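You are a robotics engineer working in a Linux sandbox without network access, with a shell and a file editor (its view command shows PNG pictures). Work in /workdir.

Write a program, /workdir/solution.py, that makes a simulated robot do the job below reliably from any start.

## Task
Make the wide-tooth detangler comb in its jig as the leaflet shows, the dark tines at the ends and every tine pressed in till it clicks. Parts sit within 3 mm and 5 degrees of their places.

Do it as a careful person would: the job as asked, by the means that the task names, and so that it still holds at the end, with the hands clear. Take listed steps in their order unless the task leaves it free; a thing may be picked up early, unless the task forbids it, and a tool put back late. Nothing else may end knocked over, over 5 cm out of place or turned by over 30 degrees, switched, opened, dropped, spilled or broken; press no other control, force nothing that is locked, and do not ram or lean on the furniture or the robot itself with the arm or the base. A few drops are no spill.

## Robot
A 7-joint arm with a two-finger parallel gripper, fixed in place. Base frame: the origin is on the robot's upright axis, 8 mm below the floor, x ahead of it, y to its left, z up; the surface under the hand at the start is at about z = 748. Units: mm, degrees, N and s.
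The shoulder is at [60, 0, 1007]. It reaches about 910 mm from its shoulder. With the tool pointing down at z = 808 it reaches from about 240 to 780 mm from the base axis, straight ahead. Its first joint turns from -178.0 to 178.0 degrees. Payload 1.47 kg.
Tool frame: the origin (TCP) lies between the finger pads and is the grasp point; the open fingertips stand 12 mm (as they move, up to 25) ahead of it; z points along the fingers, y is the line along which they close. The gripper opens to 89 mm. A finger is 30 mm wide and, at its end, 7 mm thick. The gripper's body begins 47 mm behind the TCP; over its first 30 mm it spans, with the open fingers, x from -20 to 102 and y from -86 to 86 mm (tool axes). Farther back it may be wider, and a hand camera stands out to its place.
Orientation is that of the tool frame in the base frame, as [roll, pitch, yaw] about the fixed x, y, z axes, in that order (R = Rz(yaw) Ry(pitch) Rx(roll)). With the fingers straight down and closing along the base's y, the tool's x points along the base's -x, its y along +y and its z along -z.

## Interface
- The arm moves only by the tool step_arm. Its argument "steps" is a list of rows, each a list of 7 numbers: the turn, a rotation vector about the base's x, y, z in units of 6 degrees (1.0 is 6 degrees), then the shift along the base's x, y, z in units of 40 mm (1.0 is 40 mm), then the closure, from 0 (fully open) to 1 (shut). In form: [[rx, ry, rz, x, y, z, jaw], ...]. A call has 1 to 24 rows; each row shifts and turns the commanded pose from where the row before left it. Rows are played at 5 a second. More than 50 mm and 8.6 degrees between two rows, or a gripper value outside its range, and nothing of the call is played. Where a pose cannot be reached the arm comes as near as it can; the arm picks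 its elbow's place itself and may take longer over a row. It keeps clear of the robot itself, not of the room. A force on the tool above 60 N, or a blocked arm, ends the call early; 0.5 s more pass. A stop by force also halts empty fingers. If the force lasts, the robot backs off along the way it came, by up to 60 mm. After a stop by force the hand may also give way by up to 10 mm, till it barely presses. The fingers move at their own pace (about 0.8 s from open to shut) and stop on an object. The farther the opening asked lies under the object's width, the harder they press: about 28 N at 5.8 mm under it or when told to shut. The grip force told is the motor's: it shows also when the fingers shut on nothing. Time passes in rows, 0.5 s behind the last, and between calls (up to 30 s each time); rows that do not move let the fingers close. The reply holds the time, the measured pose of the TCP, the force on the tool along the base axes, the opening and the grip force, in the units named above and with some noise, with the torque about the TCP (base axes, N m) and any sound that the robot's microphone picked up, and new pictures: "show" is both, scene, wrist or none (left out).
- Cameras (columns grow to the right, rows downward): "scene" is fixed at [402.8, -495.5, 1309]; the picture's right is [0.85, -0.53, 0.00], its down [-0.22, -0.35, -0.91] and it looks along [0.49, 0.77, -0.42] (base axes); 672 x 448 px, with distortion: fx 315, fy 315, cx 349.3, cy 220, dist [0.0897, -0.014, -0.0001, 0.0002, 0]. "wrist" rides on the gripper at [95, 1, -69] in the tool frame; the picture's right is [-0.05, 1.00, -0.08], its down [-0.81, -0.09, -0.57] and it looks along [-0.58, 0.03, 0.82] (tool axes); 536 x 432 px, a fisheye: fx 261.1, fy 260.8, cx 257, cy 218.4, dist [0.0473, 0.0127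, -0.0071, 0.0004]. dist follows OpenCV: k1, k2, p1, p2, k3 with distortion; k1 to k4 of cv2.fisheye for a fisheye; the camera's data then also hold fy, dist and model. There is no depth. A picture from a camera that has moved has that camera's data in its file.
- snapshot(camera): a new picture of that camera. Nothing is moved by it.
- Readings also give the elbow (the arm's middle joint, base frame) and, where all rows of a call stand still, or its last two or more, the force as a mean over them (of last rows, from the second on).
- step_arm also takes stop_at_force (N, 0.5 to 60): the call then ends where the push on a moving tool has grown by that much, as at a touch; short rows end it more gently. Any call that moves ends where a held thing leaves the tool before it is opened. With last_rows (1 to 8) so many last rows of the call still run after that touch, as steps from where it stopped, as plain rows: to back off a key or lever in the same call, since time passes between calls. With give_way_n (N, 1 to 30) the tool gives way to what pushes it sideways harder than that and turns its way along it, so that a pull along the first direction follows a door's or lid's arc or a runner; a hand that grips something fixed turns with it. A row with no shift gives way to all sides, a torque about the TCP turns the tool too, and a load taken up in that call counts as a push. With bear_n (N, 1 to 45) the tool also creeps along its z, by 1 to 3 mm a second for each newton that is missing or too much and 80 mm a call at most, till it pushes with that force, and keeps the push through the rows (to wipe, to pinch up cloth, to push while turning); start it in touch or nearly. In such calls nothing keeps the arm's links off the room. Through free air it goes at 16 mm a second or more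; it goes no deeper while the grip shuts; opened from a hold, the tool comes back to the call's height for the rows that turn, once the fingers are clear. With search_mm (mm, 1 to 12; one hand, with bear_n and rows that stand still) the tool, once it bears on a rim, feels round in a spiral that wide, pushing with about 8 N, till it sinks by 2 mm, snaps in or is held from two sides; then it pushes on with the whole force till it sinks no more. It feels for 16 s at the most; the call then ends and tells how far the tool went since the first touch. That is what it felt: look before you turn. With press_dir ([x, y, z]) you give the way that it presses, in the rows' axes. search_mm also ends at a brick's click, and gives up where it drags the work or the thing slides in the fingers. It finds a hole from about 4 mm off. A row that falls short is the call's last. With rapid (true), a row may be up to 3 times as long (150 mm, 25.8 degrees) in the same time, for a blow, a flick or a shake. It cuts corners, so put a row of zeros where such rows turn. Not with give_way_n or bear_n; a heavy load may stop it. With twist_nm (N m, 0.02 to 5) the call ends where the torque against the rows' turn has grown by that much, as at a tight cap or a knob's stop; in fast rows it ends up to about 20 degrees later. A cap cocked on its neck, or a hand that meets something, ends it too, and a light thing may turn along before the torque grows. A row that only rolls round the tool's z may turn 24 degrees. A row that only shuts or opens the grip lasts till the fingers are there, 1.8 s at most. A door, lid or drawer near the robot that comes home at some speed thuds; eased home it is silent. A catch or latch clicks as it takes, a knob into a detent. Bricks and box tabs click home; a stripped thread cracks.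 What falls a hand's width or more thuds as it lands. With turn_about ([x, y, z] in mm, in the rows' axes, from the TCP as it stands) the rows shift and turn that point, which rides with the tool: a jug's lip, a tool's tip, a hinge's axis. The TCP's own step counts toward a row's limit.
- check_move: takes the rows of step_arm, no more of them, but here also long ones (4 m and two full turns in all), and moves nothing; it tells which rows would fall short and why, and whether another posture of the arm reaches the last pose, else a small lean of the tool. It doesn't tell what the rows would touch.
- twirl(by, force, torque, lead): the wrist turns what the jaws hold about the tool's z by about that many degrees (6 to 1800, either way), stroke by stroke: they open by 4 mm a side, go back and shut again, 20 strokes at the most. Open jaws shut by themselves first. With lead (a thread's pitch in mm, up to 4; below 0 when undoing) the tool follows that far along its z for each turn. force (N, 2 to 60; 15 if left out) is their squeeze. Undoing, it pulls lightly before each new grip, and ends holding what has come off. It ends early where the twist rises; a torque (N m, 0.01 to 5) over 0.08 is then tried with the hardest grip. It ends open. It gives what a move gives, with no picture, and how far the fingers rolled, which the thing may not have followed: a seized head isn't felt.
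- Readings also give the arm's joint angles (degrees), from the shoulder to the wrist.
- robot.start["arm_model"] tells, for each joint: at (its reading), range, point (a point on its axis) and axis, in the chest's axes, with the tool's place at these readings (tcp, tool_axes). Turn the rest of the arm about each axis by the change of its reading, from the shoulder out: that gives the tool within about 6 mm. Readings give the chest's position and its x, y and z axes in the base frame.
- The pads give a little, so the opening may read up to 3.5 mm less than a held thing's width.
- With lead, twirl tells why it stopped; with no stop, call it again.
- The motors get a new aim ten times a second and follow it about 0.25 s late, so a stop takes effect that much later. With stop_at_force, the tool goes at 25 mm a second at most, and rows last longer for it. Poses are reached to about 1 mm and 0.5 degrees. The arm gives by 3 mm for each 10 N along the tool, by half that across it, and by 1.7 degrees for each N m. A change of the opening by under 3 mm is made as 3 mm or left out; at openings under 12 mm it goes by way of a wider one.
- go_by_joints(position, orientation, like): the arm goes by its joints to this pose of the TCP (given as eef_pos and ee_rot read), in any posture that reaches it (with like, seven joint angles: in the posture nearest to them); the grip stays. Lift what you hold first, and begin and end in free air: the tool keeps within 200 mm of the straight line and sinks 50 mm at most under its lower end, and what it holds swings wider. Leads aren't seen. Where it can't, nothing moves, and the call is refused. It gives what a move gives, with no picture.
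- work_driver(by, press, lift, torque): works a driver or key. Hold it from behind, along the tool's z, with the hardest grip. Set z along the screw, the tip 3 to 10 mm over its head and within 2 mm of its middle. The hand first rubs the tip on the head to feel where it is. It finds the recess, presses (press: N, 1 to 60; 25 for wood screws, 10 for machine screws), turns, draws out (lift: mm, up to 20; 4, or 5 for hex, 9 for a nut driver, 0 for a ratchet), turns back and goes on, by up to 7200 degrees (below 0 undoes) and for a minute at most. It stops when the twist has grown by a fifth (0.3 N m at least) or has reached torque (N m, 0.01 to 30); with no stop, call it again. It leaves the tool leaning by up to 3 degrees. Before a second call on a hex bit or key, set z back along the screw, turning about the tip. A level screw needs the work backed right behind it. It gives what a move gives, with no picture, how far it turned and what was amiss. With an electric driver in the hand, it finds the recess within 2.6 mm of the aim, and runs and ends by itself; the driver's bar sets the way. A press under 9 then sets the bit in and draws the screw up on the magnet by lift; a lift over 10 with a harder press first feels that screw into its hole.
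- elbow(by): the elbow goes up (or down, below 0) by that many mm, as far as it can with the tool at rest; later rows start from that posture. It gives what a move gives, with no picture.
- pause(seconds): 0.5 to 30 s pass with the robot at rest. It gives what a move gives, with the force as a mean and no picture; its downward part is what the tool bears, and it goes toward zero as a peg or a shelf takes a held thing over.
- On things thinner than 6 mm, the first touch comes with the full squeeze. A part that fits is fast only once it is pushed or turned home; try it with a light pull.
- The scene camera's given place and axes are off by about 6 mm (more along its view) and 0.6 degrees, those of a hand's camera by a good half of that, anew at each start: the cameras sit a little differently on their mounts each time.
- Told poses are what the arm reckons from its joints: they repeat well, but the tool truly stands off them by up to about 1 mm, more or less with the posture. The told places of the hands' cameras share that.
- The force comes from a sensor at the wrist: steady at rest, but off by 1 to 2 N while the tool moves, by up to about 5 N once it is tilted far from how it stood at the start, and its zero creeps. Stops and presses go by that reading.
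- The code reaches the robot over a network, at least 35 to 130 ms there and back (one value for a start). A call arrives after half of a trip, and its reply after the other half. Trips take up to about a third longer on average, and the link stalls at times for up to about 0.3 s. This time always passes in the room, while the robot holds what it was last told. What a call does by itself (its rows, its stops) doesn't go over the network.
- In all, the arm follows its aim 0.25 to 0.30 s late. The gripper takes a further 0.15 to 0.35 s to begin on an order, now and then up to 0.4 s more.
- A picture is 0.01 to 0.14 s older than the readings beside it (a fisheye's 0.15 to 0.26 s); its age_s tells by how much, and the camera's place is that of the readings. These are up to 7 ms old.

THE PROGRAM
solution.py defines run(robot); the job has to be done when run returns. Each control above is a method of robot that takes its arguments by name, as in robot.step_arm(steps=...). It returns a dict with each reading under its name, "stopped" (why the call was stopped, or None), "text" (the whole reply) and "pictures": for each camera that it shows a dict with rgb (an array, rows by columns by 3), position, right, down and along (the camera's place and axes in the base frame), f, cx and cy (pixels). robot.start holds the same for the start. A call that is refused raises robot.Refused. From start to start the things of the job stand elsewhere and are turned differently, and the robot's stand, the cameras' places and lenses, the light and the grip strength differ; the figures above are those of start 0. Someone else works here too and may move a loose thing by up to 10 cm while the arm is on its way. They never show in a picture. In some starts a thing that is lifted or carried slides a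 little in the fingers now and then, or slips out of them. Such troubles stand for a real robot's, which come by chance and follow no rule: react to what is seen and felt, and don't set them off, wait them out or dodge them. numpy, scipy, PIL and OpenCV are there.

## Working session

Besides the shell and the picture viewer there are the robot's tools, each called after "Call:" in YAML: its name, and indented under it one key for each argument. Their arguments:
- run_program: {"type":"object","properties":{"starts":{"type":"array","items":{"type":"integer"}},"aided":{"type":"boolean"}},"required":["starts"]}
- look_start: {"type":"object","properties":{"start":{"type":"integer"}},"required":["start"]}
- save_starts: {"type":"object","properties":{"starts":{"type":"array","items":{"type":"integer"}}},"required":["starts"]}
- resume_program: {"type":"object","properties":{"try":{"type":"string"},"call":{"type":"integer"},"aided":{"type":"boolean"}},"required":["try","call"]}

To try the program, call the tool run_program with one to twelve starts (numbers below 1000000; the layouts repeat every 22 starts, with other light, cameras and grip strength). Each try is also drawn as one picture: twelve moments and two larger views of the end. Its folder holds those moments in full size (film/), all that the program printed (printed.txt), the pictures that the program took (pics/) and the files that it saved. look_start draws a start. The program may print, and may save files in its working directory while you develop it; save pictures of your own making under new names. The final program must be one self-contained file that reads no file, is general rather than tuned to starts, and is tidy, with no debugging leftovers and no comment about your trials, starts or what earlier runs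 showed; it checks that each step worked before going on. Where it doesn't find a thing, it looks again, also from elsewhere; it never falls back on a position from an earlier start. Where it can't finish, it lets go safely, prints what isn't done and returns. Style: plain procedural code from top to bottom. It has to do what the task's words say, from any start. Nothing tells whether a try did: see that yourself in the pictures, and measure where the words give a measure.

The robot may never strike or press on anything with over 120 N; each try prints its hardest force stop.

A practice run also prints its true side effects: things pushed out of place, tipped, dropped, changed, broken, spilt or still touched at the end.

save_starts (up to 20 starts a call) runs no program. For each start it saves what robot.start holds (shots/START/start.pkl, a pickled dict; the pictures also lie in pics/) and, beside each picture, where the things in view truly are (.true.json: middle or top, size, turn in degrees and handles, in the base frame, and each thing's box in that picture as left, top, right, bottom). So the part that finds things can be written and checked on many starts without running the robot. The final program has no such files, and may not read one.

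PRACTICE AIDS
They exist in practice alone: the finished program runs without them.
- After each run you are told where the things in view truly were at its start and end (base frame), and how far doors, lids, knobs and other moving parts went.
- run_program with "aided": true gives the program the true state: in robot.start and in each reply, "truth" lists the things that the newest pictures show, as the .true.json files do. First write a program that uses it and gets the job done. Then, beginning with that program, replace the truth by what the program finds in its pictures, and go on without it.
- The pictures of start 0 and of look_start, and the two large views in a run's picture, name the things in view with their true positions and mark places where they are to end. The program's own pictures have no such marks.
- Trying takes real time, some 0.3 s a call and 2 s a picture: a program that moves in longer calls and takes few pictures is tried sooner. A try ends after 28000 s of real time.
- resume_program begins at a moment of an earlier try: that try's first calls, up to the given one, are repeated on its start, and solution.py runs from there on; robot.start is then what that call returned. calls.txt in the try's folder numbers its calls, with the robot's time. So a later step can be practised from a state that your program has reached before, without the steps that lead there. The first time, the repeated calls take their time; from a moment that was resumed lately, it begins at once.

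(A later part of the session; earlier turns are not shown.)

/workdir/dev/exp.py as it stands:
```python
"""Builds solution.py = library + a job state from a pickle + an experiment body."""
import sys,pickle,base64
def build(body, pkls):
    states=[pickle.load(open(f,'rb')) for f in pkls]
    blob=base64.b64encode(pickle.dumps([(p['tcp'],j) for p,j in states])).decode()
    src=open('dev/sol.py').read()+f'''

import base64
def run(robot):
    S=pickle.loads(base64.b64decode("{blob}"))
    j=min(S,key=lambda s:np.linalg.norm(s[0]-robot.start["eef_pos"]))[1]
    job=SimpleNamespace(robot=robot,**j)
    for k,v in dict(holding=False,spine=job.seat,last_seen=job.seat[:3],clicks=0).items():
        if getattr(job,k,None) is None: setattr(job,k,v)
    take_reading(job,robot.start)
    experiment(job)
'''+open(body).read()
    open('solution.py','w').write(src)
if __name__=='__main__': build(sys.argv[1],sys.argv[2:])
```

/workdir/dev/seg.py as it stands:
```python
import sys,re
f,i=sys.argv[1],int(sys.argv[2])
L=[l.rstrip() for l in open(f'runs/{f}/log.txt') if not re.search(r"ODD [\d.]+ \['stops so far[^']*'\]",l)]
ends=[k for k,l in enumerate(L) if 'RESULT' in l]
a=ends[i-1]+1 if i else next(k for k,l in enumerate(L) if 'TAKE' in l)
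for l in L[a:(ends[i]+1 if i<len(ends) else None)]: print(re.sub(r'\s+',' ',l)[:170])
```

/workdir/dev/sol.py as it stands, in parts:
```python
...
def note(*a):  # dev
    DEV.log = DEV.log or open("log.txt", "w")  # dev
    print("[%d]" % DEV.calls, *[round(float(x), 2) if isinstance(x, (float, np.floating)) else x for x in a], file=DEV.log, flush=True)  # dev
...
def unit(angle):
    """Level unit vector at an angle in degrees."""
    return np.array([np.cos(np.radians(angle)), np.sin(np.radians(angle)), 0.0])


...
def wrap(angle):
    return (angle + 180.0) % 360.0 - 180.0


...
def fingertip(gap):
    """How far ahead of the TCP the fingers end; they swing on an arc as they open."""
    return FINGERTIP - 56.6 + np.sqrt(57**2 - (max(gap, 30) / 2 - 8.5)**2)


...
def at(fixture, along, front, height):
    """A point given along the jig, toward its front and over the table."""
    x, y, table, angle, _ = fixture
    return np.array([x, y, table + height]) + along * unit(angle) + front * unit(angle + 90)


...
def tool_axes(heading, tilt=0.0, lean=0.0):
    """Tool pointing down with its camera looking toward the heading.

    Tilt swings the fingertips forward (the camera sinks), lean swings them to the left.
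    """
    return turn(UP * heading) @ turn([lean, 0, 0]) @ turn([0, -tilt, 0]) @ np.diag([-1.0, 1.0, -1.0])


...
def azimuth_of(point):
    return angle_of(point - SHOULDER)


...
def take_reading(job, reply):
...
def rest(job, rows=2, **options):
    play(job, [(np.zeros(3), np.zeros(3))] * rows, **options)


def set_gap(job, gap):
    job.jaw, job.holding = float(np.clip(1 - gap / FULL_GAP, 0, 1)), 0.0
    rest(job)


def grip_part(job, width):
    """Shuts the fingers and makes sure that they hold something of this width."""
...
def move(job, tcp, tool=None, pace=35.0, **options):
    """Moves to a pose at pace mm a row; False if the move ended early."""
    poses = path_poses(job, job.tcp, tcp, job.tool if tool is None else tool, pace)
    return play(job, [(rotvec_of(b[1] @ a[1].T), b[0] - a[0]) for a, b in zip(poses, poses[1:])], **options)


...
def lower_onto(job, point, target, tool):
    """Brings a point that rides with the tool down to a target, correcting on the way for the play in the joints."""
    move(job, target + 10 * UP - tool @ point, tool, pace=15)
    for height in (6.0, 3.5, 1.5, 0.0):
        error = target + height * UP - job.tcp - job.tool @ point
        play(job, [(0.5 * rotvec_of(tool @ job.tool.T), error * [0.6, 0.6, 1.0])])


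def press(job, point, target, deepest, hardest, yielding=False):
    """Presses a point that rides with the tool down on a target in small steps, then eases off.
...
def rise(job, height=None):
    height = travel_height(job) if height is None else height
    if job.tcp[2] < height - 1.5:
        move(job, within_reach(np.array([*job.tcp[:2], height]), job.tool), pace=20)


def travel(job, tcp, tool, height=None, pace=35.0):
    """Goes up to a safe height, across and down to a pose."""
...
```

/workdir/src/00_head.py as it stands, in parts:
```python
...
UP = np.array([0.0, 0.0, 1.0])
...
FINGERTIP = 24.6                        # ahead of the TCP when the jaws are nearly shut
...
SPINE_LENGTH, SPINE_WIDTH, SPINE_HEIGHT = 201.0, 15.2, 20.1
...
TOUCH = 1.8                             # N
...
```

Call:
run_program:
  starts: [0,7,10,16]
  aided: true

```text
start 0: the program ran to its end; ended at 474 s after 353 calls; force stops 0; side effects: none; picture: runs/020_start0/film.png
truly, at the start (base frame, mm): comb spine middle [504.0, 275.0, 759.0], turned 59.0 degrees; end tine middle [621.0, 418.0, 784.0], turned -90.0 degrees; comb tine middle [541.0, 418.0, 782.0], turned -90.0 degrees; comb tine middle [581.0, 418.0, 782.0], turned -90.0 degrees; comb tine middle [661.0, 418.0, 782.0], turned -90.0 degrees; comb tine middle [539.0, 18.0, 782.0], turned -90.0 degrees; comb tine middle [620.0, 18.0, 782.0], turned -90.0 degrees; comb tine middle [580.0, 18.0, 782.0], turned -90.0 degrees; end tine middle [660.0, 18.0, 784.0], turned -90.0 degrees
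truly, at the end (base frame, mm): comb spine middle [600.0, 218.0, 766.0], turned -90.0 degrees; end tine middle [600.0, 206.0, 796.0], turned -90.0 degrees; comb tine middle [600.0, 249.0, 794.0], turned -10.0 degrees; comb tine middle [600.0, 235.0, 794.0], turned -12.0 degrees; comb tine middle [600.0, 221.0, 795.0], turned -1.0 degrees; comb tine middle [600.0, 292.0, 794.0], turned -50.0 degrees; comb tine middle [600.0, 264.0, 794.0], turned -116.0 degrees; comb tine middle [600.0, 278.0, 795.0], turned -49.0 degrees; end tine middle [600.0, 307.0, 796.0], turned -130.0 degrees; comb leaflet middle [837.0, 176.0, 875.0], turned -89.0 degrees; lavender roller bottle middle [655.0, -65.0, 777.0], turned -141.0 degrees; rosemary roller bottle middle [535.0, -107.0, 777.0], turned -147.0 degrees; jojoba roller bottle middle [457.0, -96.0, 777.0], turned -27.0 degrees; rosehip roller bottle middle [601.0, -146.0, 777.0], turned -108.0 degrees

start 7: the program ran to its end; ended at 739 s after 593 calls; force stops 0; side effects: none; picture: runs/020_start7/film.png
truly, at the start (base frame, mm): comb spine middle [676.0, 196.0, 743.0], turned -91.0 degrees; end tine middle [552.0, 27.0, 768.0], turned -86.0 degrees; comb tine middle [526.0, 426.0, 766.0], turned -86.0 degrees; comb tine middle [566.0, 428.0, 766.0], turned -86.0 degrees; comb tine middle [646.0, 434.0, 766.0], turned -86.0 degrees; comb tine middle [606.0, 431.0, 766.0], turned -86.0 degrees; comb tine middle [592.0, 29.0, 766.0], turned -86.0 degrees; comb tine middle [672.0, 34.0, 766.0], turned -86.0 degrees; end tine middle [632.0, 32.0, 768.0], turned -86.0 degrees; stirring rod middle [3.0, 396.0, 920.0], turned -131.0 degrees; utensil pot middle [16.0, 411.0, 880.0], turned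 -131.0 degrees
truly, at the end (base frame, mm): comb spine middle [598.0, 230.0, 751.0], turned -86.0 degrees; end tine middle [593.0, 318.0, 781.0], turned -69.0 degrees; comb tine middle [595.0, 276.0, 779.0], turned -7.0 degrees; comb tine middle [596.0, 261.0, 779.0], turned -39.0 degrees; comb tine middle [599.0, 233.0, 779.0], turned -96.0 degrees; comb tine middle [597.0, 247.0, 779.0], turned -7.0 degrees; comb tine middle [594.0, 304.0, 779.0], turned -45.0 degrees; comb tine middle [594.0, 290.0, 779.0], turned -127.0 degrees; end tine middle [599.0, 219.0, 781.0], turned -86.0 degrees; comb leaflet middle [825.0, 258.0, 863.0], turned -82.0 degrees; lavender roller bottle middle [607.0, -81.0, 765.0], turned -82.0 degrees; jojoba roller bottle middle [484.0, -58.0, 765.0], turned -53.0 degrees; rosemary roller bottle middle [583.0, -180.0, 765.0], turned -67.0 degrees; rosehip roller bottle middle [657.0, -178.0, 765.0], turned -120.0 degrees
tine 1: the part slipped out of the fingers
tine 5: the part slipped out of the fingers
tine 7: the tine didn't find its hole

start 10: the program ran to its end; ended at 141 s after 73 calls; force stops 0; side effects: none; picture: runs/020_start10/film.png
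truly, at the start (base frame, mm): comb spine middle [592.0, 177.0, 760.0], turned 101.0 degrees; end tine middle [633.0, -127.0, 787.0], turned -105.0 degrees; comb tine middle [651.0, 282.0, 785.0], turned -105.0 degrees; comb tine middle [693.0, 271.0, 785.0], turned -105.0 degrees; comb tine middle [777.0, 248.0, 785.0], turned -105.0 degrees; comb tine middle [549.0, -105.0, 785.0], turned -105.0 degrees; comb tine middle [591.0, -116.0, 785.0], turned -105.0 degrees; comb tine middle [735.0, 259.0, 785.0], turned -105.0 degrees; end tine middle [675.0, -138.0, 787.0], turned -105.0 degrees; stirring rod middle [168.0, 421.0, 941.0], turned -50.0 degrees; utensil pot middle [154.0, 438.0, 898.0], turned -50.0 degrees; dial middle [78.0, 337.0, 906.0], turned to 0.0 degrees (shut 0.0, open 355.0)
truly, at the end (base frame, mm): comb spine middle [621.0, 36.0, 764.0], turned -4.0 degrees; end tine middle [633.0, -127.0, 787.0], turned -105.0 degrees; comb tine middle [651.0, 282.0, 785.0], turned -105.0 degrees; comb tine middle [693.0, 271.0, 785.0], turned -105.0 degrees; comb tine middle [777.0, 248.0, 785.0], turned -105.0 degrees; comb tine middle [549.0, -105.0, 785.0], turned -105.0 degrees; comb tine middle [591.0, -116.0, 785.0], turned -105.0 degrees; comb tine middle [735.0, 259.0, 785.0], turned -105.0 degrees; end tine middle [675.0, -138.0, 787.0], turned -105.0 degrees; comb leaflet middle [924.0, 56.0, 889.0], turned -101.0 degrees; jojoba roller bottle middle [464.0, -192.0, 779.0], turned -118.0 degrees; lavender roller bottle middle [557.0, -244.0, 779.0], turned -104.0 degrees
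truly, parts that move: dial turns from 0 (shut) to 355 (open) degrees: 0 at the start, 0 to 0 on the way, 0 at the end
not done: the spine wasn't found with its holes up

start 16: the program ran to its end; ended at 667 s after 509 calls; force stops 0; side effects: none; picture: runs/020_start16/film.png
truly, at the start (base frame, mm): comb spine middle [397.0, 140.0, 743.0], turned 159.0 degrees; end tine middle [549.0, -39.0, 768.0], turned -95.0 degrees; comb tine middle [586.0, 359.0, 766.0], turned -95.0 degrees; comb tine middle [625.0, 356.0, 766.0], turned -95.0 degrees; comb tine middle [587.0, -42.0, 766.0], turned -95.0 degrees; comb tine middle [664.0, 352.0, 766.0], turned -95.0 degrees; comb tine middle [626.0, -46.0, 766.0], turned -95.0 degrees; comb tine middle [665.0, -50.0, 766.0], turned -95.0 degrees; end tine middle [702.0, 349.0, 768.0], turned -95.0 degrees
truly, at the end (base frame, mm): comb spine middle [625.0, 155.0, 751.0], turned -95.0 degrees; end tine middle [633.0, 240.0, 780.0], turned -46.0 degrees; comb tine middle [628.0, 185.0, 778.0], turned -16.0 degrees; comb tine middle [626.0, 171.0, 778.0], turned -50.0 degrees; comb tine middle [629.0, 198.0, 778.0], turned -66.0 degrees; comb tine middle [625.0, 157.0, 778.0], turned -48.0 degrees; comb tine middle [631.0, 212.0, 778.0], turned -145.0 degrees; comb tine middle [632.0, 226.0, 778.0], turned -144.0 degrees; end tine middle [624.0, 144.0, 780.0], turned -96.0 degrees; comb leaflet middle [806.0, 0.0, 856.0], turned -93.0 degrees; lavender roller bottle middle [624.0, -129.0, 767.0], turned -64.0 degrees; jojoba roller bottle middle [544.0, -147.0, 767.0], turned -116.0 degrees
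truly, parts that move: dial turns from 0 (shut) to 355 (open) degrees: 0 at the start, 0 to 0 on the way, 0 at the end
tine 6: the part slipped out of the fingers
tine 7: the part slipped out of the fingers
```

```bash
cd /workdir && cat > dev/mis.py <<'E'
"""Log lines from each mishap to the next result."""
import sys,re
for f in sys.argv[1:]:
    print('==',f); on=False; cur=[]
    for l in open(f'runs/{f}/log.txt'):
        l=re.sub(r'\s+',' ',l).replace("array(","").replace("'true', ","")
        if 'MISHAP' in l or 'stray?' in l: on=True
        if '] press' in l:
            v=[list(map(float,x.split())) for x in re.findall(r'\[([^\]]*)\]',l)[1:3]]; cur.append(v+['snap' in l]); continue
        if '] eased' in l:
            t=[c for c in cur if c[1][2]>1.8] or cur
            l='   press z %.1f..%.1f F %.0f xy %s %s'%(t[0][0][2],t[-1][0][2],max(c[1][2] for c in t),t[-1][0][:2],'SNAP' if cur[-1][2] else ''); cur=[]
        if (on and not re.search('carry|holes|foot edge|left the tool',l)) or ('ODD' in l and 'left the tool' not in l): print(l[:175])
        if 'RESULT' in l: on=False
E
python3 dev/mis.py 020_start7 020_start16; grep -v survey runs/020_start10/log.txt | cut -c1-170
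```

```text
== 020_start7
[93] MISHAP the part slipped out of the fingers [48. 52. 78.] 
[98] stray? [42. 45. 5.] 
[105] fit tine dark [43.52 44.51 5.28] [-14.5 0.5] contrast 1.29 [ 569. 1526.] ways [-558. -509.] level 0.25 ([1.52, 0.84, 0.07]), 90, -11.0) 
[105] flat ease -7.81 
[105] loose grip 12.84 (0, 21.8887918836164, 22, 0, -12.5, 3.3, 4.6) 
   press z -0.8..-0.8 F 4 xy [-0.1, -0.2] 
[125] gap 9.9 10.25 [-0.16 -0.08 -0.03] 21.9 
[129] laid [ 0.04 -0.1 0.82] 
[136] stray? [58. 74. 5.] 
[143] fit tine dark [59.6 74.59 5.1 ] [35.72 -0.35] contrast 1.37 [ 746. 1600.] ways [-736. -681.] level 0.22 ([0.2 , 1.15, 0.24]), 90, 40.0) 
[143] flat ease 14.07 
   press z -0.1..-0.1 F 3 xy [0.03, -0.06] 
[160] ground 0.7 
[161] gap 9.9 10.25 [-0.42 0.14 3.52] 22.0 
[165] foot [0.5 1.55] ([-0.52, -0.46, -1.19]), 58, -24.0) 58.0 [ 6.9 0. 44.5] 
   press z -0.1..-6.2 F 6 xy [-0.28, 0.22] SNAP
[181] RESULT 0 1 
[305] MISHAP the part slipped out of the fingers [37. 50. 78.] 
[310] stray? [75. 77. 5.] 
[317] fit tine light [76.3 77. 4.24] [38.04 -0.02] contrast 1.4 [ 922. 1342.] ways [-913. -879.] level 0.27 ([0.08, 0.46, 0.11]), 90, 42.0) 
[317] flat ease 13.67 
   press z -0.0..-0.0 F 3 xy [0.01, 0.19] 
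[334] ground 0.8 
[335] gap 8.3 8.66 [-1.22 -0.6 3.65] 22.0 
[339] foot [0.35 0.95] ([ 0.34, -0.05, -0.74]), 58, -4.0) 58.0 [ 6.45 0. 44.89] 
   press z -0.4..-7.7 F 8 xy [-0.26, 0.76] SNAP
[356] RESULT 4 1 
[358] ODD 474.8 ['out of reach, approached as far as the arm can: row 9 (row 9: joint 7 at its end (1 is at the shoulder); short by 11.0 mm and 4.0 degrees)'] [72.3, 78.4, -91
[359] ODD 475.6 ['out of reach, approached as far as the arm can: row 1 (row 1: joint 7 at its end (1 is at the shoulder); short by 7.0 mm and 4.0 degrees)'] [72.2, 78.3, -91.
[360] ODD 477.9 ['out of reach, approached as far as the arm can: row 8 (row 8: joint 7 at its end (1 is at the shoulder); short by 18.0 mm and 0.0 degrees)'] [69.5, 73.1, -10
[505] MISHAP the tine didn't find its hole [18. 85. 43.] 
[510] stray? [-3. 75. 5.] 
[517] fit tine light [-2.24 75.35 4.29] [25.53 -0.07] contrast 1.44 [ 876. 1315.] ways [-867. -832.] level 0.37 ([-0.32, 0.46, 0.05]), 90, 29.0) 
[517] flat ease 14.82 
   press z -0.0..-0.0 F 4 xy [0.51, -0.4] 
[534] ground 1.02 
[535] gap 8.3 8.66 [-0.36 -0.3 0.74] 22.2 
[539] foot [0.8 1.1] ([-0. , -0.2 , -0.67]), 58, -54.0) 58.0 [ 6.31 0. 45.01] 
   press z -2.0..-7.0 F 5 xy [0.15, 0.24] SNAP
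[556] RESULT 6 1 
== 020_start16
[263] MISHAP the part slipped out of the fingers [13. 50. 78.] 
[268] stray? [57. 59. 5.] 
[275] fit tine light [58.77 58.64 4.2 ] [11.08 -0.13] contrast 1.56 [ 949. 1178.] ways [-941. -907.] level 0.28 ([ 0.43, 0.87, -0.06]), 90, 6.0) 
[275] flat ease 1.41 
   press z 0.4..0.4 F 2 xy [-0.38, -0.13] 
[292] ground 1.02 
[293] gap 8.5 8.41 [-0.13 -0.01 0.22] 27.9 
[297] foot [0.25 1.4 ] ([-0.46, -0.38, -1.11]), 58, -14.0) 58.0 [ 5.44 0. 43.6 ] 
   press z 0.7..-2.2 F 9 xy [-0.77, 0.07] 
[314] nudge [-0.41 2.65 1.08] 
   press z 5.2..-0.4 F 16 xy [-0.24, 0.76] SNAP
[336] RESULT 5 1 
[338] ODD 453.4 ['out of reach, approached as far as the arm can: row 11 (row 11: joint 7 at its end (1 is at the shoulder); short by 14.0 mm and 6.0 degrees)'] [60.5, 74.3, -
[339] ODD 454.2 ['out of reach, approached as far as the arm can: row 1 (row 1: joint 7 at its end (1 is at the shoulder); short by 12.0 mm and 5.0 degrees)'] [60.0, 82.9, -99
[340] ODD 457.0 ['out of reach, approached as far as the arm can: row 11 (row 11: joint 7 at its end (1 is at the shoulder); short by 20.0 mm and 1.0 degrees)'] [58.8, 68.7, -
[356] MISHAP the part slipped out of the fingers [61. 55. 76.] 
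[361] stray? [48. 79. 5.] 
[368] fit tine light [47.75 79.33 4.22] [133.86 -0.24] contrast 1.46 [ 798. 1155.] ways [-789. -758.] level 0.34 ([-0.1 , -0.08, -0.09]), 90, 129.0) 
[368] flat ease -24.27 
[368] loose grip 17.6 (0, 21.256559773937376, 20, -12, -12.5, 3.3, 3.4) 
   press z 0.4..0.4 F 4 xy [0.39, -0.13] 
[388] gap 8.5 8.41 [-0.12 0.08 0. ] 28.0 
[392] laid [ 0.24 -0.17 9.55] 
[399] stray? [61. 74. 5.] 
[406] fit tine light [62.46 75. 4.14] [53.92 -0.04] contrast 1.4 [ 757. 1199.] ways [-748. -718.] level 0.36 ([-0.11, 0.31, -0.01]), 90, 49.0) 
[406] flat ease 14.9 
   press z -0.2..-0.2 F 3 xy [0.0, -0.33] 
[423] ground 0.59 
[424] gap 8.5 8.41 [ 0.08 -0.19 0.03] 27.7 
[428] foot [0.4 1.1] ([ 0.25, 0.14, -0.72]), 58, -13.0) 58.0 [ 5.42 0. 43.88] 
   press z 0.5..-3.0 F 10 xy [-0.19, -0.18] 
[446] nudge [-0.72 2.57 0.7 ] 
   press z 4.7..-0.7 F 14 xy [0.19, 1.72] SNAP
[468] RESULT 6 1 
[19] racked ['light', 'light', 'light', 'light', 'dark', 'dark', 'light', 'light']
[19] leaflet score 2.19
[21] spine off [83.65 94.86 -6.74] -153.83 -0.02
[21] spine grip (51.02668516664397, 0, 0.0, 0.0)
[26] over spine [592.68 177.18 770.51 -78.48  -0.02] 8 ('true', array([  0.05,  -0.71, -10.51]), 0, 101.0)
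[30] spine gap 16.5 16.47
[31] ODD 64.2 ['stopped in row 4: the held thing left the tool; the commanded pose is now the measured one'] [10.2, 25.0, 8.3, 104.4, -4.5, 50.9, -81.0] 0.0
[39] spine off [88.1  82.54 -6.52] -153.73 -0.06
[39] spine grip (59.37032341090482, 0, 0.0, 0.0)
[44] over spine [605.61 178.53 770.7  -78.44  -0.04] 8 ('true', array([ -0.59,  -0.5 , -10.7 ]), 0, 101.0)
[48] spine gap 16.7 16.47
[50] ODD 101.7 ['stopped in row 16: the held thing left the tool; the commanded pose is now the measured one'] [27.0, 29.6, -18.8, 94.2, 11.0, 57.9, 20.3] 0.0
```

```bash
cd /workdir && python3 dev/seg.py 020_start7 6 | sed -n '1,42p' | cut -c1-130; python3 - <<'E'
import pickle,cv2,numpy as np,glob
import sys; sys.path.insert(0,'/workdir/dev')
from sol import *
fs=sorted(glob.glob('/workdir/runs/020_start10/p*.pkl'))
f7=[f for f in sorted(glob.glob('/workdir/runs/020_start7/p*.pkl')) if int(f[-7:-4])<500][-1]
ims=[]
for f in [[f for f in fs if int(f[-7:-4])>52][1],f7]:
    p,j=pickle.load(open(f,'rb')); ims.append(p['rgb'])
    print([t for t in p['truth'] if 'spine' in t['name']])
cv2.imwrite('/tmp/a.png',np.hstack(ims)[...,::-1])
E
```

```text
[396] TAKE light [644.96 433.69 737.37] cost 5.2 heading -10.0 tilt 4.0
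[406] gap 8.3 8.66 [-0.14 -0.19 0.6 ] 21.6
[407] carry [148. -58. 63.] 0
[408] carry [148. 57. 63.] 0
[409] carry [ 0. 50. 79.] 0
[412] holes [0.85 0.34 0. ] -0.04 2 ('true', array([-0.18, 0.5 , -7.32]), 0, -86.0)
[412] foot edge 0.09
[412] foot [-1.5 16.7] ('true', array([ -5.22, -0.83, -20.06]), 22, -71.0) 24.0 [-7.14 0. 44.35]
[419] press [ 0.17 -1.86 6.58] [0. 0. 0.] 6.8
[420] press [ 0.46 -2.37 6.52] [ 0.24 -0.83 2.06] 6.8
[421] press [ 0.77 -2.47 6.44] [ 0.09 -0.02 4.56] 6.8
[422] press [ 1.29 -2.1 6.64] [-0.08 0.5 6.16] 6.8
[423] press [ 1.59 -2.42 6.59] [0.01 0.29 8.76] 6.8
[424] eased [ 0.11 -0.01 -0.44] -6.52 -0.07
[430] press [ 0.77 -1.84 6.26] [0. 0. 0.] 6.8
[431] press [ 0.39 -1.79 6.19] [-0.29 0.43 2.88] 6.8
[432] press [ 0.21 -1.58 6.21] [-0.55 1.05 5.38] 6.8
[433] press [-0.11 -2.16 6.03] [-0.52 -0.06 6.58] 6.8
[434] press [-0.5 -2.13 5.96] [-0.7 0.36 9.18] 6.8
[435] eased [ 0.29 -0.12 0.08] -6.19 0.23
[441] press [ 0.83 -1.91 6.17] [0. 0. 0.] 6.8
[442] press [ 0.92 -2.11 6.19] [-0.26 0.5 1.56] 6.8
[443] press [ 0.99 -1.21 6.31] [ 0.45 -0.95 2.16] 6.8
[444] press [ 0.95 -2.01 6.13] [0.02 0.18 5.16] 6.8
[445] press [ 1.12 -2.52 6.06] [-0.09 -0.01 7.86] 6.8
[446] eased [ 0.22 0.41 -0.34] -6.31 0.26
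[452] press [ 0.76 -1.76 5.82] [0. 0. 0.] 6.8
[453] press [ 0.78 -1.58 5.79] [ 0.31 -1.2 0.76] 6.8
[454] press [ 0.69 -1.57 5.71] [ 0.06 -0.48 3.26] 6.8
[455] press [ 0.67 -2.04 5.66] [0.5 0.19 5.86] 6.8
[456] press [ 0.87 -2.36 5.66] [0.09 0.01 7.96] 6.8
[457] eased [-0.12 0.29 0.36] -5.71 0.05
[463] press [-0.02 -0.51 5.58] [0. 0. 0.] 6.8
[464] press [ 0.08 -0.61 5.59] [-0.37 1.19 3.14] 6.8
[465] press [ 0.06 -1.21 5.52] [-0.25 0.08 4.64] 6.8
[466] press [ 0.85 -1.58 5.41] [-0.08 1.07 7.64] 6.8
[467] eased [-0.96 -0.25 0.64] -5.59 0.18
[473] press [ 0.44 -1.68 5.49] [0. 0. 0.] 6.8
[474] press [ 0.44 -1.98 5.42] [-0.09 -0.1 2.69] 6.8
[475] press [ 0.44 -2.4 5.43] [ 0.02 -0.01 5.49] 6.8
[476] press [ 0.46 -2.48 5.46] [-0.09 -0.2 7.79] 6.8
[477] eased [0.41 0.52 0.99] -5.42 -0.04
[{'name': 'comb spine', 'centre': [621.0, 36.0, 764.0], 'size': [218.0, 17.0, 24.0], 'yaw': -4.0, 'tilt': 89, 'foot_top_z': [748.0, 781.0]}]
[{'name': 'comb spine', 'centre': [598.0, 230.0, 751.0], 'size': [200.0, 15.0, 22.0], 'yaw': -86.0, 'tilt': 0, 'foot_top_z': [740.0, 761.0]}]
```

View /tmp/a.png

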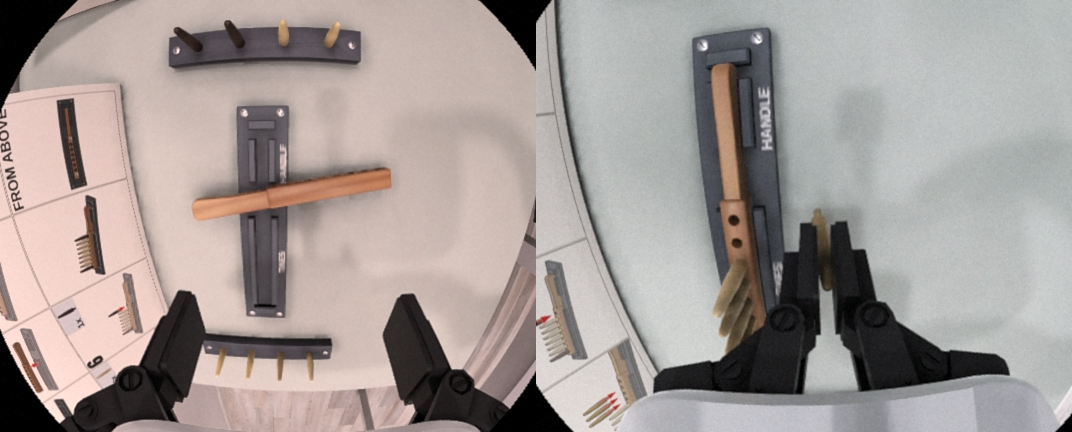

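```bash
cd /workdir && cat > dev/x_roll.py <<'E'
def truth(job):
    rest(job,show="wrist"); t=[t for t in job.reply["truth"] if "spine" in t["name"]][0]
    return np.array(t["centre"]),t["yaw"],t["tilt"]
def experiment(job):
    F=job.fixture; s=job.size
    c,yaw,tilt=truth(job)
    for lean,depth in ((50,6),(58,4),(58,4),(58,4),(62,4),(62,4),(55,4),(55,4),(60,3),(60,3),(66,3),(66,3)):
        side=45<tilt<135
        w,h=(SPINE_HEIGHT*s,SPINE_WIDTH*s) if side else (SPINE_WIDTH*s,SPINE_HEIGHT*s)
        place=at(F,0,110,0); az=azimuth_of(place)
        head=az+215
        h0=min((yaw,yaw+180),key=lambda a:abs(wrap(a-head)))
        tool=tool_axes(h0); set_gap(job,40)
        tcp=np.array([*c[:2],F[2]+FINGERTIP])
        travel(job,tcp+30*UP,tool); lower_onto(job,np.zeros(3),tcp+3*UP,tool)
        press(job,np.zeros(3),tcp,5,lambda way:TOUCH)
        ground=job.tcp[2]-fingertip(40)
        move(job,np.array([*tcp[:2],ground+h-depth+FINGERTIP]),pace=5)
        try:
            grip_part(job,w)
            dep=ground+h+FINGERTIP-job.tcp[2]
            tool=tool_axes(head,0,lean)
            corner=np.array([0,-w/2,FINGERTIP+h-dep])
            move(job,job.tcp+10*UP)
            move(job,place+10*UP-tool_axes(head)@corner,tool_axes(head))
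            ok=move(job,place+14*UP-tool@corner,tool,pace=5)
            t,_=press(job,corner,place,4,lambda way:TOUCH)
            z=(job.tcp+job.tool@corner)[2]-ground; zf=(job.tcp+job.tool@[0,-w/2-7,FINGERTIP])[2]-ground
            J=job.reply["joint angles"]; E=job.reply["elbow"]
            set_gap(job,w+4)
            mid=truth(job)[2]
            move(job,job.tcp-25*job.tool[:,2],pace=4)
            move(job,job.tcp+40*UP)
            note("TURN",lean,dep,"from",tilt,"corner z",z,"finger z",zf,"open",mid,"after",truth(job)[2],J,E,ok)
        except Mishap as m: note("TURN",m)
        rise(job); set_gap(job,60); move(job,job.tcp,tool_axes(head))
        c,yaw,tilt=truth(job)
E
sed -i 's/dict(holding=False,/dict(tried=[],holding=False,/' dev/exp.py; python3 dev/exp.py dev/x_roll.py runs/020_start0/p021.pkl; ls runs/020_start0/p02*
```

```text
runs/020_start0/p021.pkl
runs/020_start0/p025.pkl
```

Call:
resume_program:
  try: "020_start0"
  call: 21
  aided: true

```text
start 0: the program ran to its end; ended at 550 s after 435 calls; force stops 0; side effects: none; picture: runs/021_start0/film.png
truly, at the start (base frame, mm): comb spine middle [504.0, 275.0, 759.0], turned 59.0 degrees; end tine middle [621.0, 418.0, 784.0], turned -90.0 degrees; comb tine middle [541.0, 418.0, 782.0], turned -90.0 degrees; comb tine middle [581.0, 418.0, 782.0], turned -90.0 degrees; comb tine middle [661.0, 418.0, 782.0], turned -90.0 degrees; comb tine middle [539.0, 18.0, 782.0], turned -90.0 degrees; comb tine middle [620.0, 18.0, 782.0], turned -90.0 degrees; comb tine middle [580.0, 18.0, 782.0], turned -90.0 degrees; end tine middle [660.0, 18.0, 784.0], turned -90.0 degrees
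truly, at the end (base frame, mm): comb spine middle [491.0, 218.0, 758.0], turned 61.0 degrees; end tine middle [621.0, 418.0, 784.0], turned -90.0 degrees; comb tine middle [541.0, 418.0, 782.0], turned -90.0 degrees; comb tine middle [581.0, 418.0, 782.0], turned -90.0 degrees; comb tine middle [661.0, 418.0, 782.0], turned -90.0 degrees; comb tine middle [539.0, 18.0, 782.0], turned -90.0 degrees; comb tine middle [620.0, 18.0, 782.0], turned -90.0 degrees; comb tine middle [580.0, 18.0, 782.0], turned -90.0 degrees; end tine middle [660.0, 18.0, 784.0], turned -90.0 degrees; jojoba roller bottle middle [457.0, -96.0, 777.0], turned -27.0 degrees; rosemary roller bottle middle [535.0, -107.0, 777.0], turned -147.0 degrees; lavender roller bottle middle [655.0, -65.0, 777.0], turned -141.0 degrees; comb leaflet middle [837.0, 176.0, 875.0], turned -89.0 degrees; kitchen timer middle [28.0, 354.0, 875.0], turned -53.0 degrees; rosehip roller bottle middle [601.0, -146.0, 777.0], turned -108.0 degrees
```

```bash
cd /workdir && grep -E "TURN|ODD" runs/021_start0/log.txt | cut -c1-220
```

```text
[37] TURN 50 6.36 from 0 corner z -0.17 finger z 3.32 open 56 after 90 [62.0, 21.5, -17.2, 134.4, -80.3, 42.1, 55.6] [146.0, 129.3, 1261.0] True
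[75] TURN 58 4.06 from 90 corner z 1.34 finger z 1.32 open 90 after 90 [108.4, 45.6, -61.7, 136.5, -58.4, 22.0, 51.5] [32.1, 230.0, 1194.0] True
[113] TURN 58 3.56 from 90 corner z 1.33 finger z 1.6 open 90 after 90 [169.8, -48.8, -115.8, 134.3, -107.5, 93.3, 58.9] [300.0, 5.2, 1183.0] True
[151] TURN 58 3.56 from 90 corner z 1.27 finger z 1.52 open 90 after 90 [167.5, -52.1, -113.4, 134.7, -109.8, 96.4, 57.9] [309.2, -6.2, 1170.0] True
[185] TURN 62 3.16 from 90 corner z 7.62 finger z 7.16 open 90 after 90 [168.1, -56.7, -111.9, 134.9, -113.3, 104.4, 58.7] [320.0, -5.1, 1151.2] True
[219] TURN 62 4.16 from 90 corner z 8.14 finger z 7.13 open 90 after 90 [165.3, -62.7, -109.0, 135.7, -117.7, 109.9, 56.6] [331.9, -20.0, 1125.9] True
[258] TURN 55 4.76 from 90 corner z 0.91 finger z 1.16 open 90 after 90 [157.8, -71.3, -102.9, 136.1, -120.5, 111.0, 49.4] [339.9, -59.1, 1089.9] True
[297] TURN 55 3.46 from 90 corner z -0.38 finger z 0.64 open 90 after 90 [156.5, -76.7, -101.2, 136.6, -124.3, 115.3, 47.3] [344.0, -67.1, 1064.8] True
[333] TURN 60 2.96 from 90 corner z 3.68 finger z 3.8 open 90 after 90 [159.7, -75.1, -103.6, 137.1, -125.9, 118.2, 50.0] [345.9, -51.1, 1070.0] True
[370] TURN 60 3.46 from 90 corner z 4.37 finger z 4.17 open 90 after 90 [159.8, -76.4, -103.3, 136.8, -126.8, 119.5, 49.4] [348.0, -51.1, 1063.9] True
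[400] TURN 66 3.46 from 90 corner z 13.68 finger z 12.15 open 179 after 179 [164.2, -74.6, -105.9, 136.3, -127.4, 123.4, 52.4] [349.2, -30.1, 1071.0] True
[431] TURN 66 3.36 from 179 corner z 13.06 finger z 13.53 open 179 after 179 [165.0, -74.4, -106.1, 136.5, -126.8, 123.8, 53.3] [349.0, -24.9, 1072.2] True
```

```bash
cd /workdir && python3 - <<'E'
s=open('dev/x_roll.py').read()
s=s.replace("((50,6),(58,4),(58,4),(58,4),(62,4),(62,4),(55,4),(55,4),(60,3),(60,3),(66,3),(66,3))","((45,0),(45,0),(45,0),(45,0),(40,0),(40,0),(40,0),(40,0),(35,0),(35,0),(50,0),(50,0))")
s=s.replace("        head=az+215\n","        head=az+190; depth=h-7*np.tan(np.radians(lean))-0.5\n")
s=s.replace("move(job,job.tcp-25*job.tool[:,2],pace=4)","move(job,job.tcp+32*unit(head-90)+2*UP,pace=3)")
s=s.replace("        c,yaw,tilt=truth(job)\n","        take_reading(job,job.robot.elbow(by=200)); note('ELBOW',job.reply['joint angles'],job.reply['elbow']); c,yaw,tilt=truth(job)\n")
s=s.replace("at(F,0,110,0)","at(F,0,135,0)")
open('dev/x_roll.py','w').write(s)
E
python3 dev/exp.py dev/x_roll.py runs/020_start0/p021.pkl
```

```text
(no output)
```

Call:
resume_program:
  try: "020_start0"
  call: 21
  aided: true

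```text
start 0: the program ran to its end; ended at 578 s after 468 calls; force stops 0; side effects: none; picture: runs/022_start0/film.png
truly, at the start (base frame, mm): comb spine middle [504.0, 275.0, 759.0], turned 59.0 degrees; end tine middle [621.0, 418.0, 784.0], turned -90.0 degrees; comb tine middle [541.0, 418.0, 782.0], turned -90.0 degrees; comb tine middle [581.0, 418.0, 782.0], turned -90.0 degrees; comb tine middle [661.0, 418.0, 782.0], turned -90.0 degrees; comb tine middle [539.0, 18.0, 782.0], turned -90.0 degrees; comb tine middle [620.0, 18.0, 782.0], turned -90.0 degrees; comb tine middle [580.0, 18.0, 782.0], turned -90.0 degrees; end tine middle [660.0, 18.0, 784.0], turned -90.0 degrees
truly, at the end (base frame, mm): comb spine middle [469.0, 214.0, 755.0], turned 38.0 degrees; end tine middle [621.0, 418.0, 784.0], turned -90.0 degrees; comb tine middle [541.0, 418.0, 782.0], turned -90.0 degrees; comb tine middle [581.0, 418.0, 782.0], turned -90.0 degrees; comb tine middle [661.0, 418.0, 782.0], turned -90.0 degrees; comb tine middle [539.0, 18.0, 782.0], turned -90.0 degrees; comb tine middle [620.0, 18.0, 782.0], turned -90.0 degrees; comb tine middle [580.0, 18.0, 782.0], turned -90.0 degrees; end tine middle [660.0, 18.0, 784.0], turned -90.0 degrees; jojoba roller bottle middle [457.0, -96.0, 777.0], turned -27.0 degrees; rosemary roller bottle middle [535.0, -107.0, 777.0], turned -147.0 degrees; comb leaflet middle [837.0, 176.0, 875.0], turned -89.0 degrees; lavender roller bottle middle [655.0, -65.0, 777.0], turned -141.0 degrees; dial middle [28.0, 354.0, 905.0], turned to 0.0 degrees (shut 0.0, open 355.0); kitchen timer middle [28.0, 354.0, 875.0], turned -53.0 degrees
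truly, parts that move: dial turns from 0 (shut) to 355 (open) degrees: 0 at the start, 0 to 0 on the way, 0 at the end
```

```bash
cd /workdir && grep -E "TURN|ELBOW" runs/022_start0/log.txt | cut -c1-150; grep ODD runs/022_start0/log.txt | head -3 | cut -c1-200
```

```text
[36] TURN 45 12.86 from 0 corner z -0.12 finger z 0.03 open 49 after 90 [60.0, 25.8, -12.7, 124.8, -51.9, 52.7, 50.6] [157.0, 145.2, 1248.1] True
[40] ELBOW [47.9, 2.3, -13.3, 127.2, 0.3, 50.3, -4.1] [110.9, 39.1, 1298.2]
[60] TURN the part slipped out of the fingers
[64] ELBOW [44.8, 3.9, -17.7, 125.3, 1.5, 51.0, -12.6] [121.0, 38.0, 1295.9]
[100] TURN 45 8.36 from 90 corner z -0.14 finger z -0.3 open 124 after 179 [79.5, 29.3, -33.5, 126.0, -41.9, 46.1, 44.3] [121.1, 173.1, 1240.9] True
[104] ELBOW [68.4, 3.4, -34.3, 126.4, 2.1, 51.3, -5.7] [109.7, 45.2, 1297.2]
[141] TURN 45 13.36 from 179 corner z -0.39 finger z -0.59 open 134 after 90 [101.7, 41.9, -55.7, 128.1, -17.0, 37.5, 26.7] [58.1, 222.0, 1206.1] True
[145] ELBOW [98.7, 5.9, -65.1, 126.8, 6.8, 50.9, -9.0] [99.2, 58.1, 1296.2]
[181] TURN 40 8.86 from 90 corner z -0.02 finger z 0.33 open 90 after 90 [110.6, 52.5, -65.5, 129.4, 13.2, 35.3, 2.4] [18.0, 246.9, 1168.1] True
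[185] ELBOW [106.1, 8.4, -73.5, 126.7, 10.0, 51.2, -12.0] [92.0, 69.1, 1295.0]
[221] TURN 40 9.06 from 90 corner z 0.08 finger z 0.24 open 58 after 0 [112.0, 54.8, -66.6, 129.5, 17.2, 35.6, -0.4] [10.1, 250.9, 1158.9] True
[225] ELBOW [105.7, 8.1, -73.3, 126.6, 9.9, 51.4, -12.0] [92.9, 68.0, 1295.0]
[262] TURN 40 14.26 from 0 corner z -0.07 finger z -0.16 open 43 after 90 [111.9, 55.2, -66.2, 129.1, 17.3, 35.8, 0.2] [10.2, 252.0, 1157.0] True
[266] ELBOW [105.5, 8.7, -73.0, 126.3, 10.5, 51.9, -12.3] [91.8, 71.0, 1294.0]
[303] TURN 40 9.26 from 90 corner z 0.55 finger z 0.54 open 90 after 90 [112.1, 55.3, -66.8, 129.2, 17.8, 36.1, -0.7] [9.9, 252.1, 1156.9] True
[307] ELBOW [105.1, 8.4, -72.6, 126.4, 10.1, 51.6, -12.3] [93.1, 68.9, 1295.0]
[343] TURN 35 9.96 from 90 corner z 0.13 finger z 0.4 open 90 after 90 [109.4, 50.2, -66.1, 130.4, 19.0, 34.2, -4.6] [26.0, 240.9, 1178.0] True
[347] ELBOW [108.4, 10.5, -76.7, 126.4, 12.8, 51.8, -14.3] [88.0, 77.9, 1293.0]
[384] TURN 35 9.66 from 90 corner z -0.36 finger z 0.2 open 90 after 90 [109.5, 51.0, -66.4, 130.1, 20.7, 34.5, -5.9] [25.0, 243.1, 1175.0] True
[388] ELBOW [49.3, 2.7, -15.9, 126.7, 0.7, 50.6, -5.5] [112.9, 38.9, 1297.0]
[424] TURN 50 6.66 from 90 corner z 0.01 finger z 0.09 open 90 after 90 [74.3, 30.2, -25.5, 123.4, -47.6, 53.1, 50.0] [133.1, 175.0, 1235.9] True
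[428] ELBOW [61.1, 2.9, -26.6, 126.6, 1.7, 51.0, -4.9] [110.0, 43.0, 1297.0]
[463] TURN 50 6.56 from 90 corner z 0.08 finger z 0.26 open 90 after 90 [97.4, 39.5, -49.4, 126.0, -29.3, 43.0, 37.7] [72.1, 216.0, 1211.0] True
[467] ELBOW [89.9, 4.2, -55.5, 126.9, 4.1, 50.9, -6.5] [103.1, 50.9, 1297.1]
[40] ODD 95.8 ['out of reach, approached as far as the arm can: row 1'] [47.9, 2.3, -13.3, 127.2, 0.3, 50.3, -4.1] 60.5
[60] ODD 116.0 ['stopped in row 1: the held thing left the tool; the commanded pose is now the measured one'] [44.7, 16.2, -16.7, 130.4, 5.5, 33.9, -14.8] 0.0
[64] ODD 121.5 ['out of reach, approached as far as the arm can: row 1'] [44.8, 3.9, -17.7, 125.3, 1.5, 51.0, -12.6] 60.0
```

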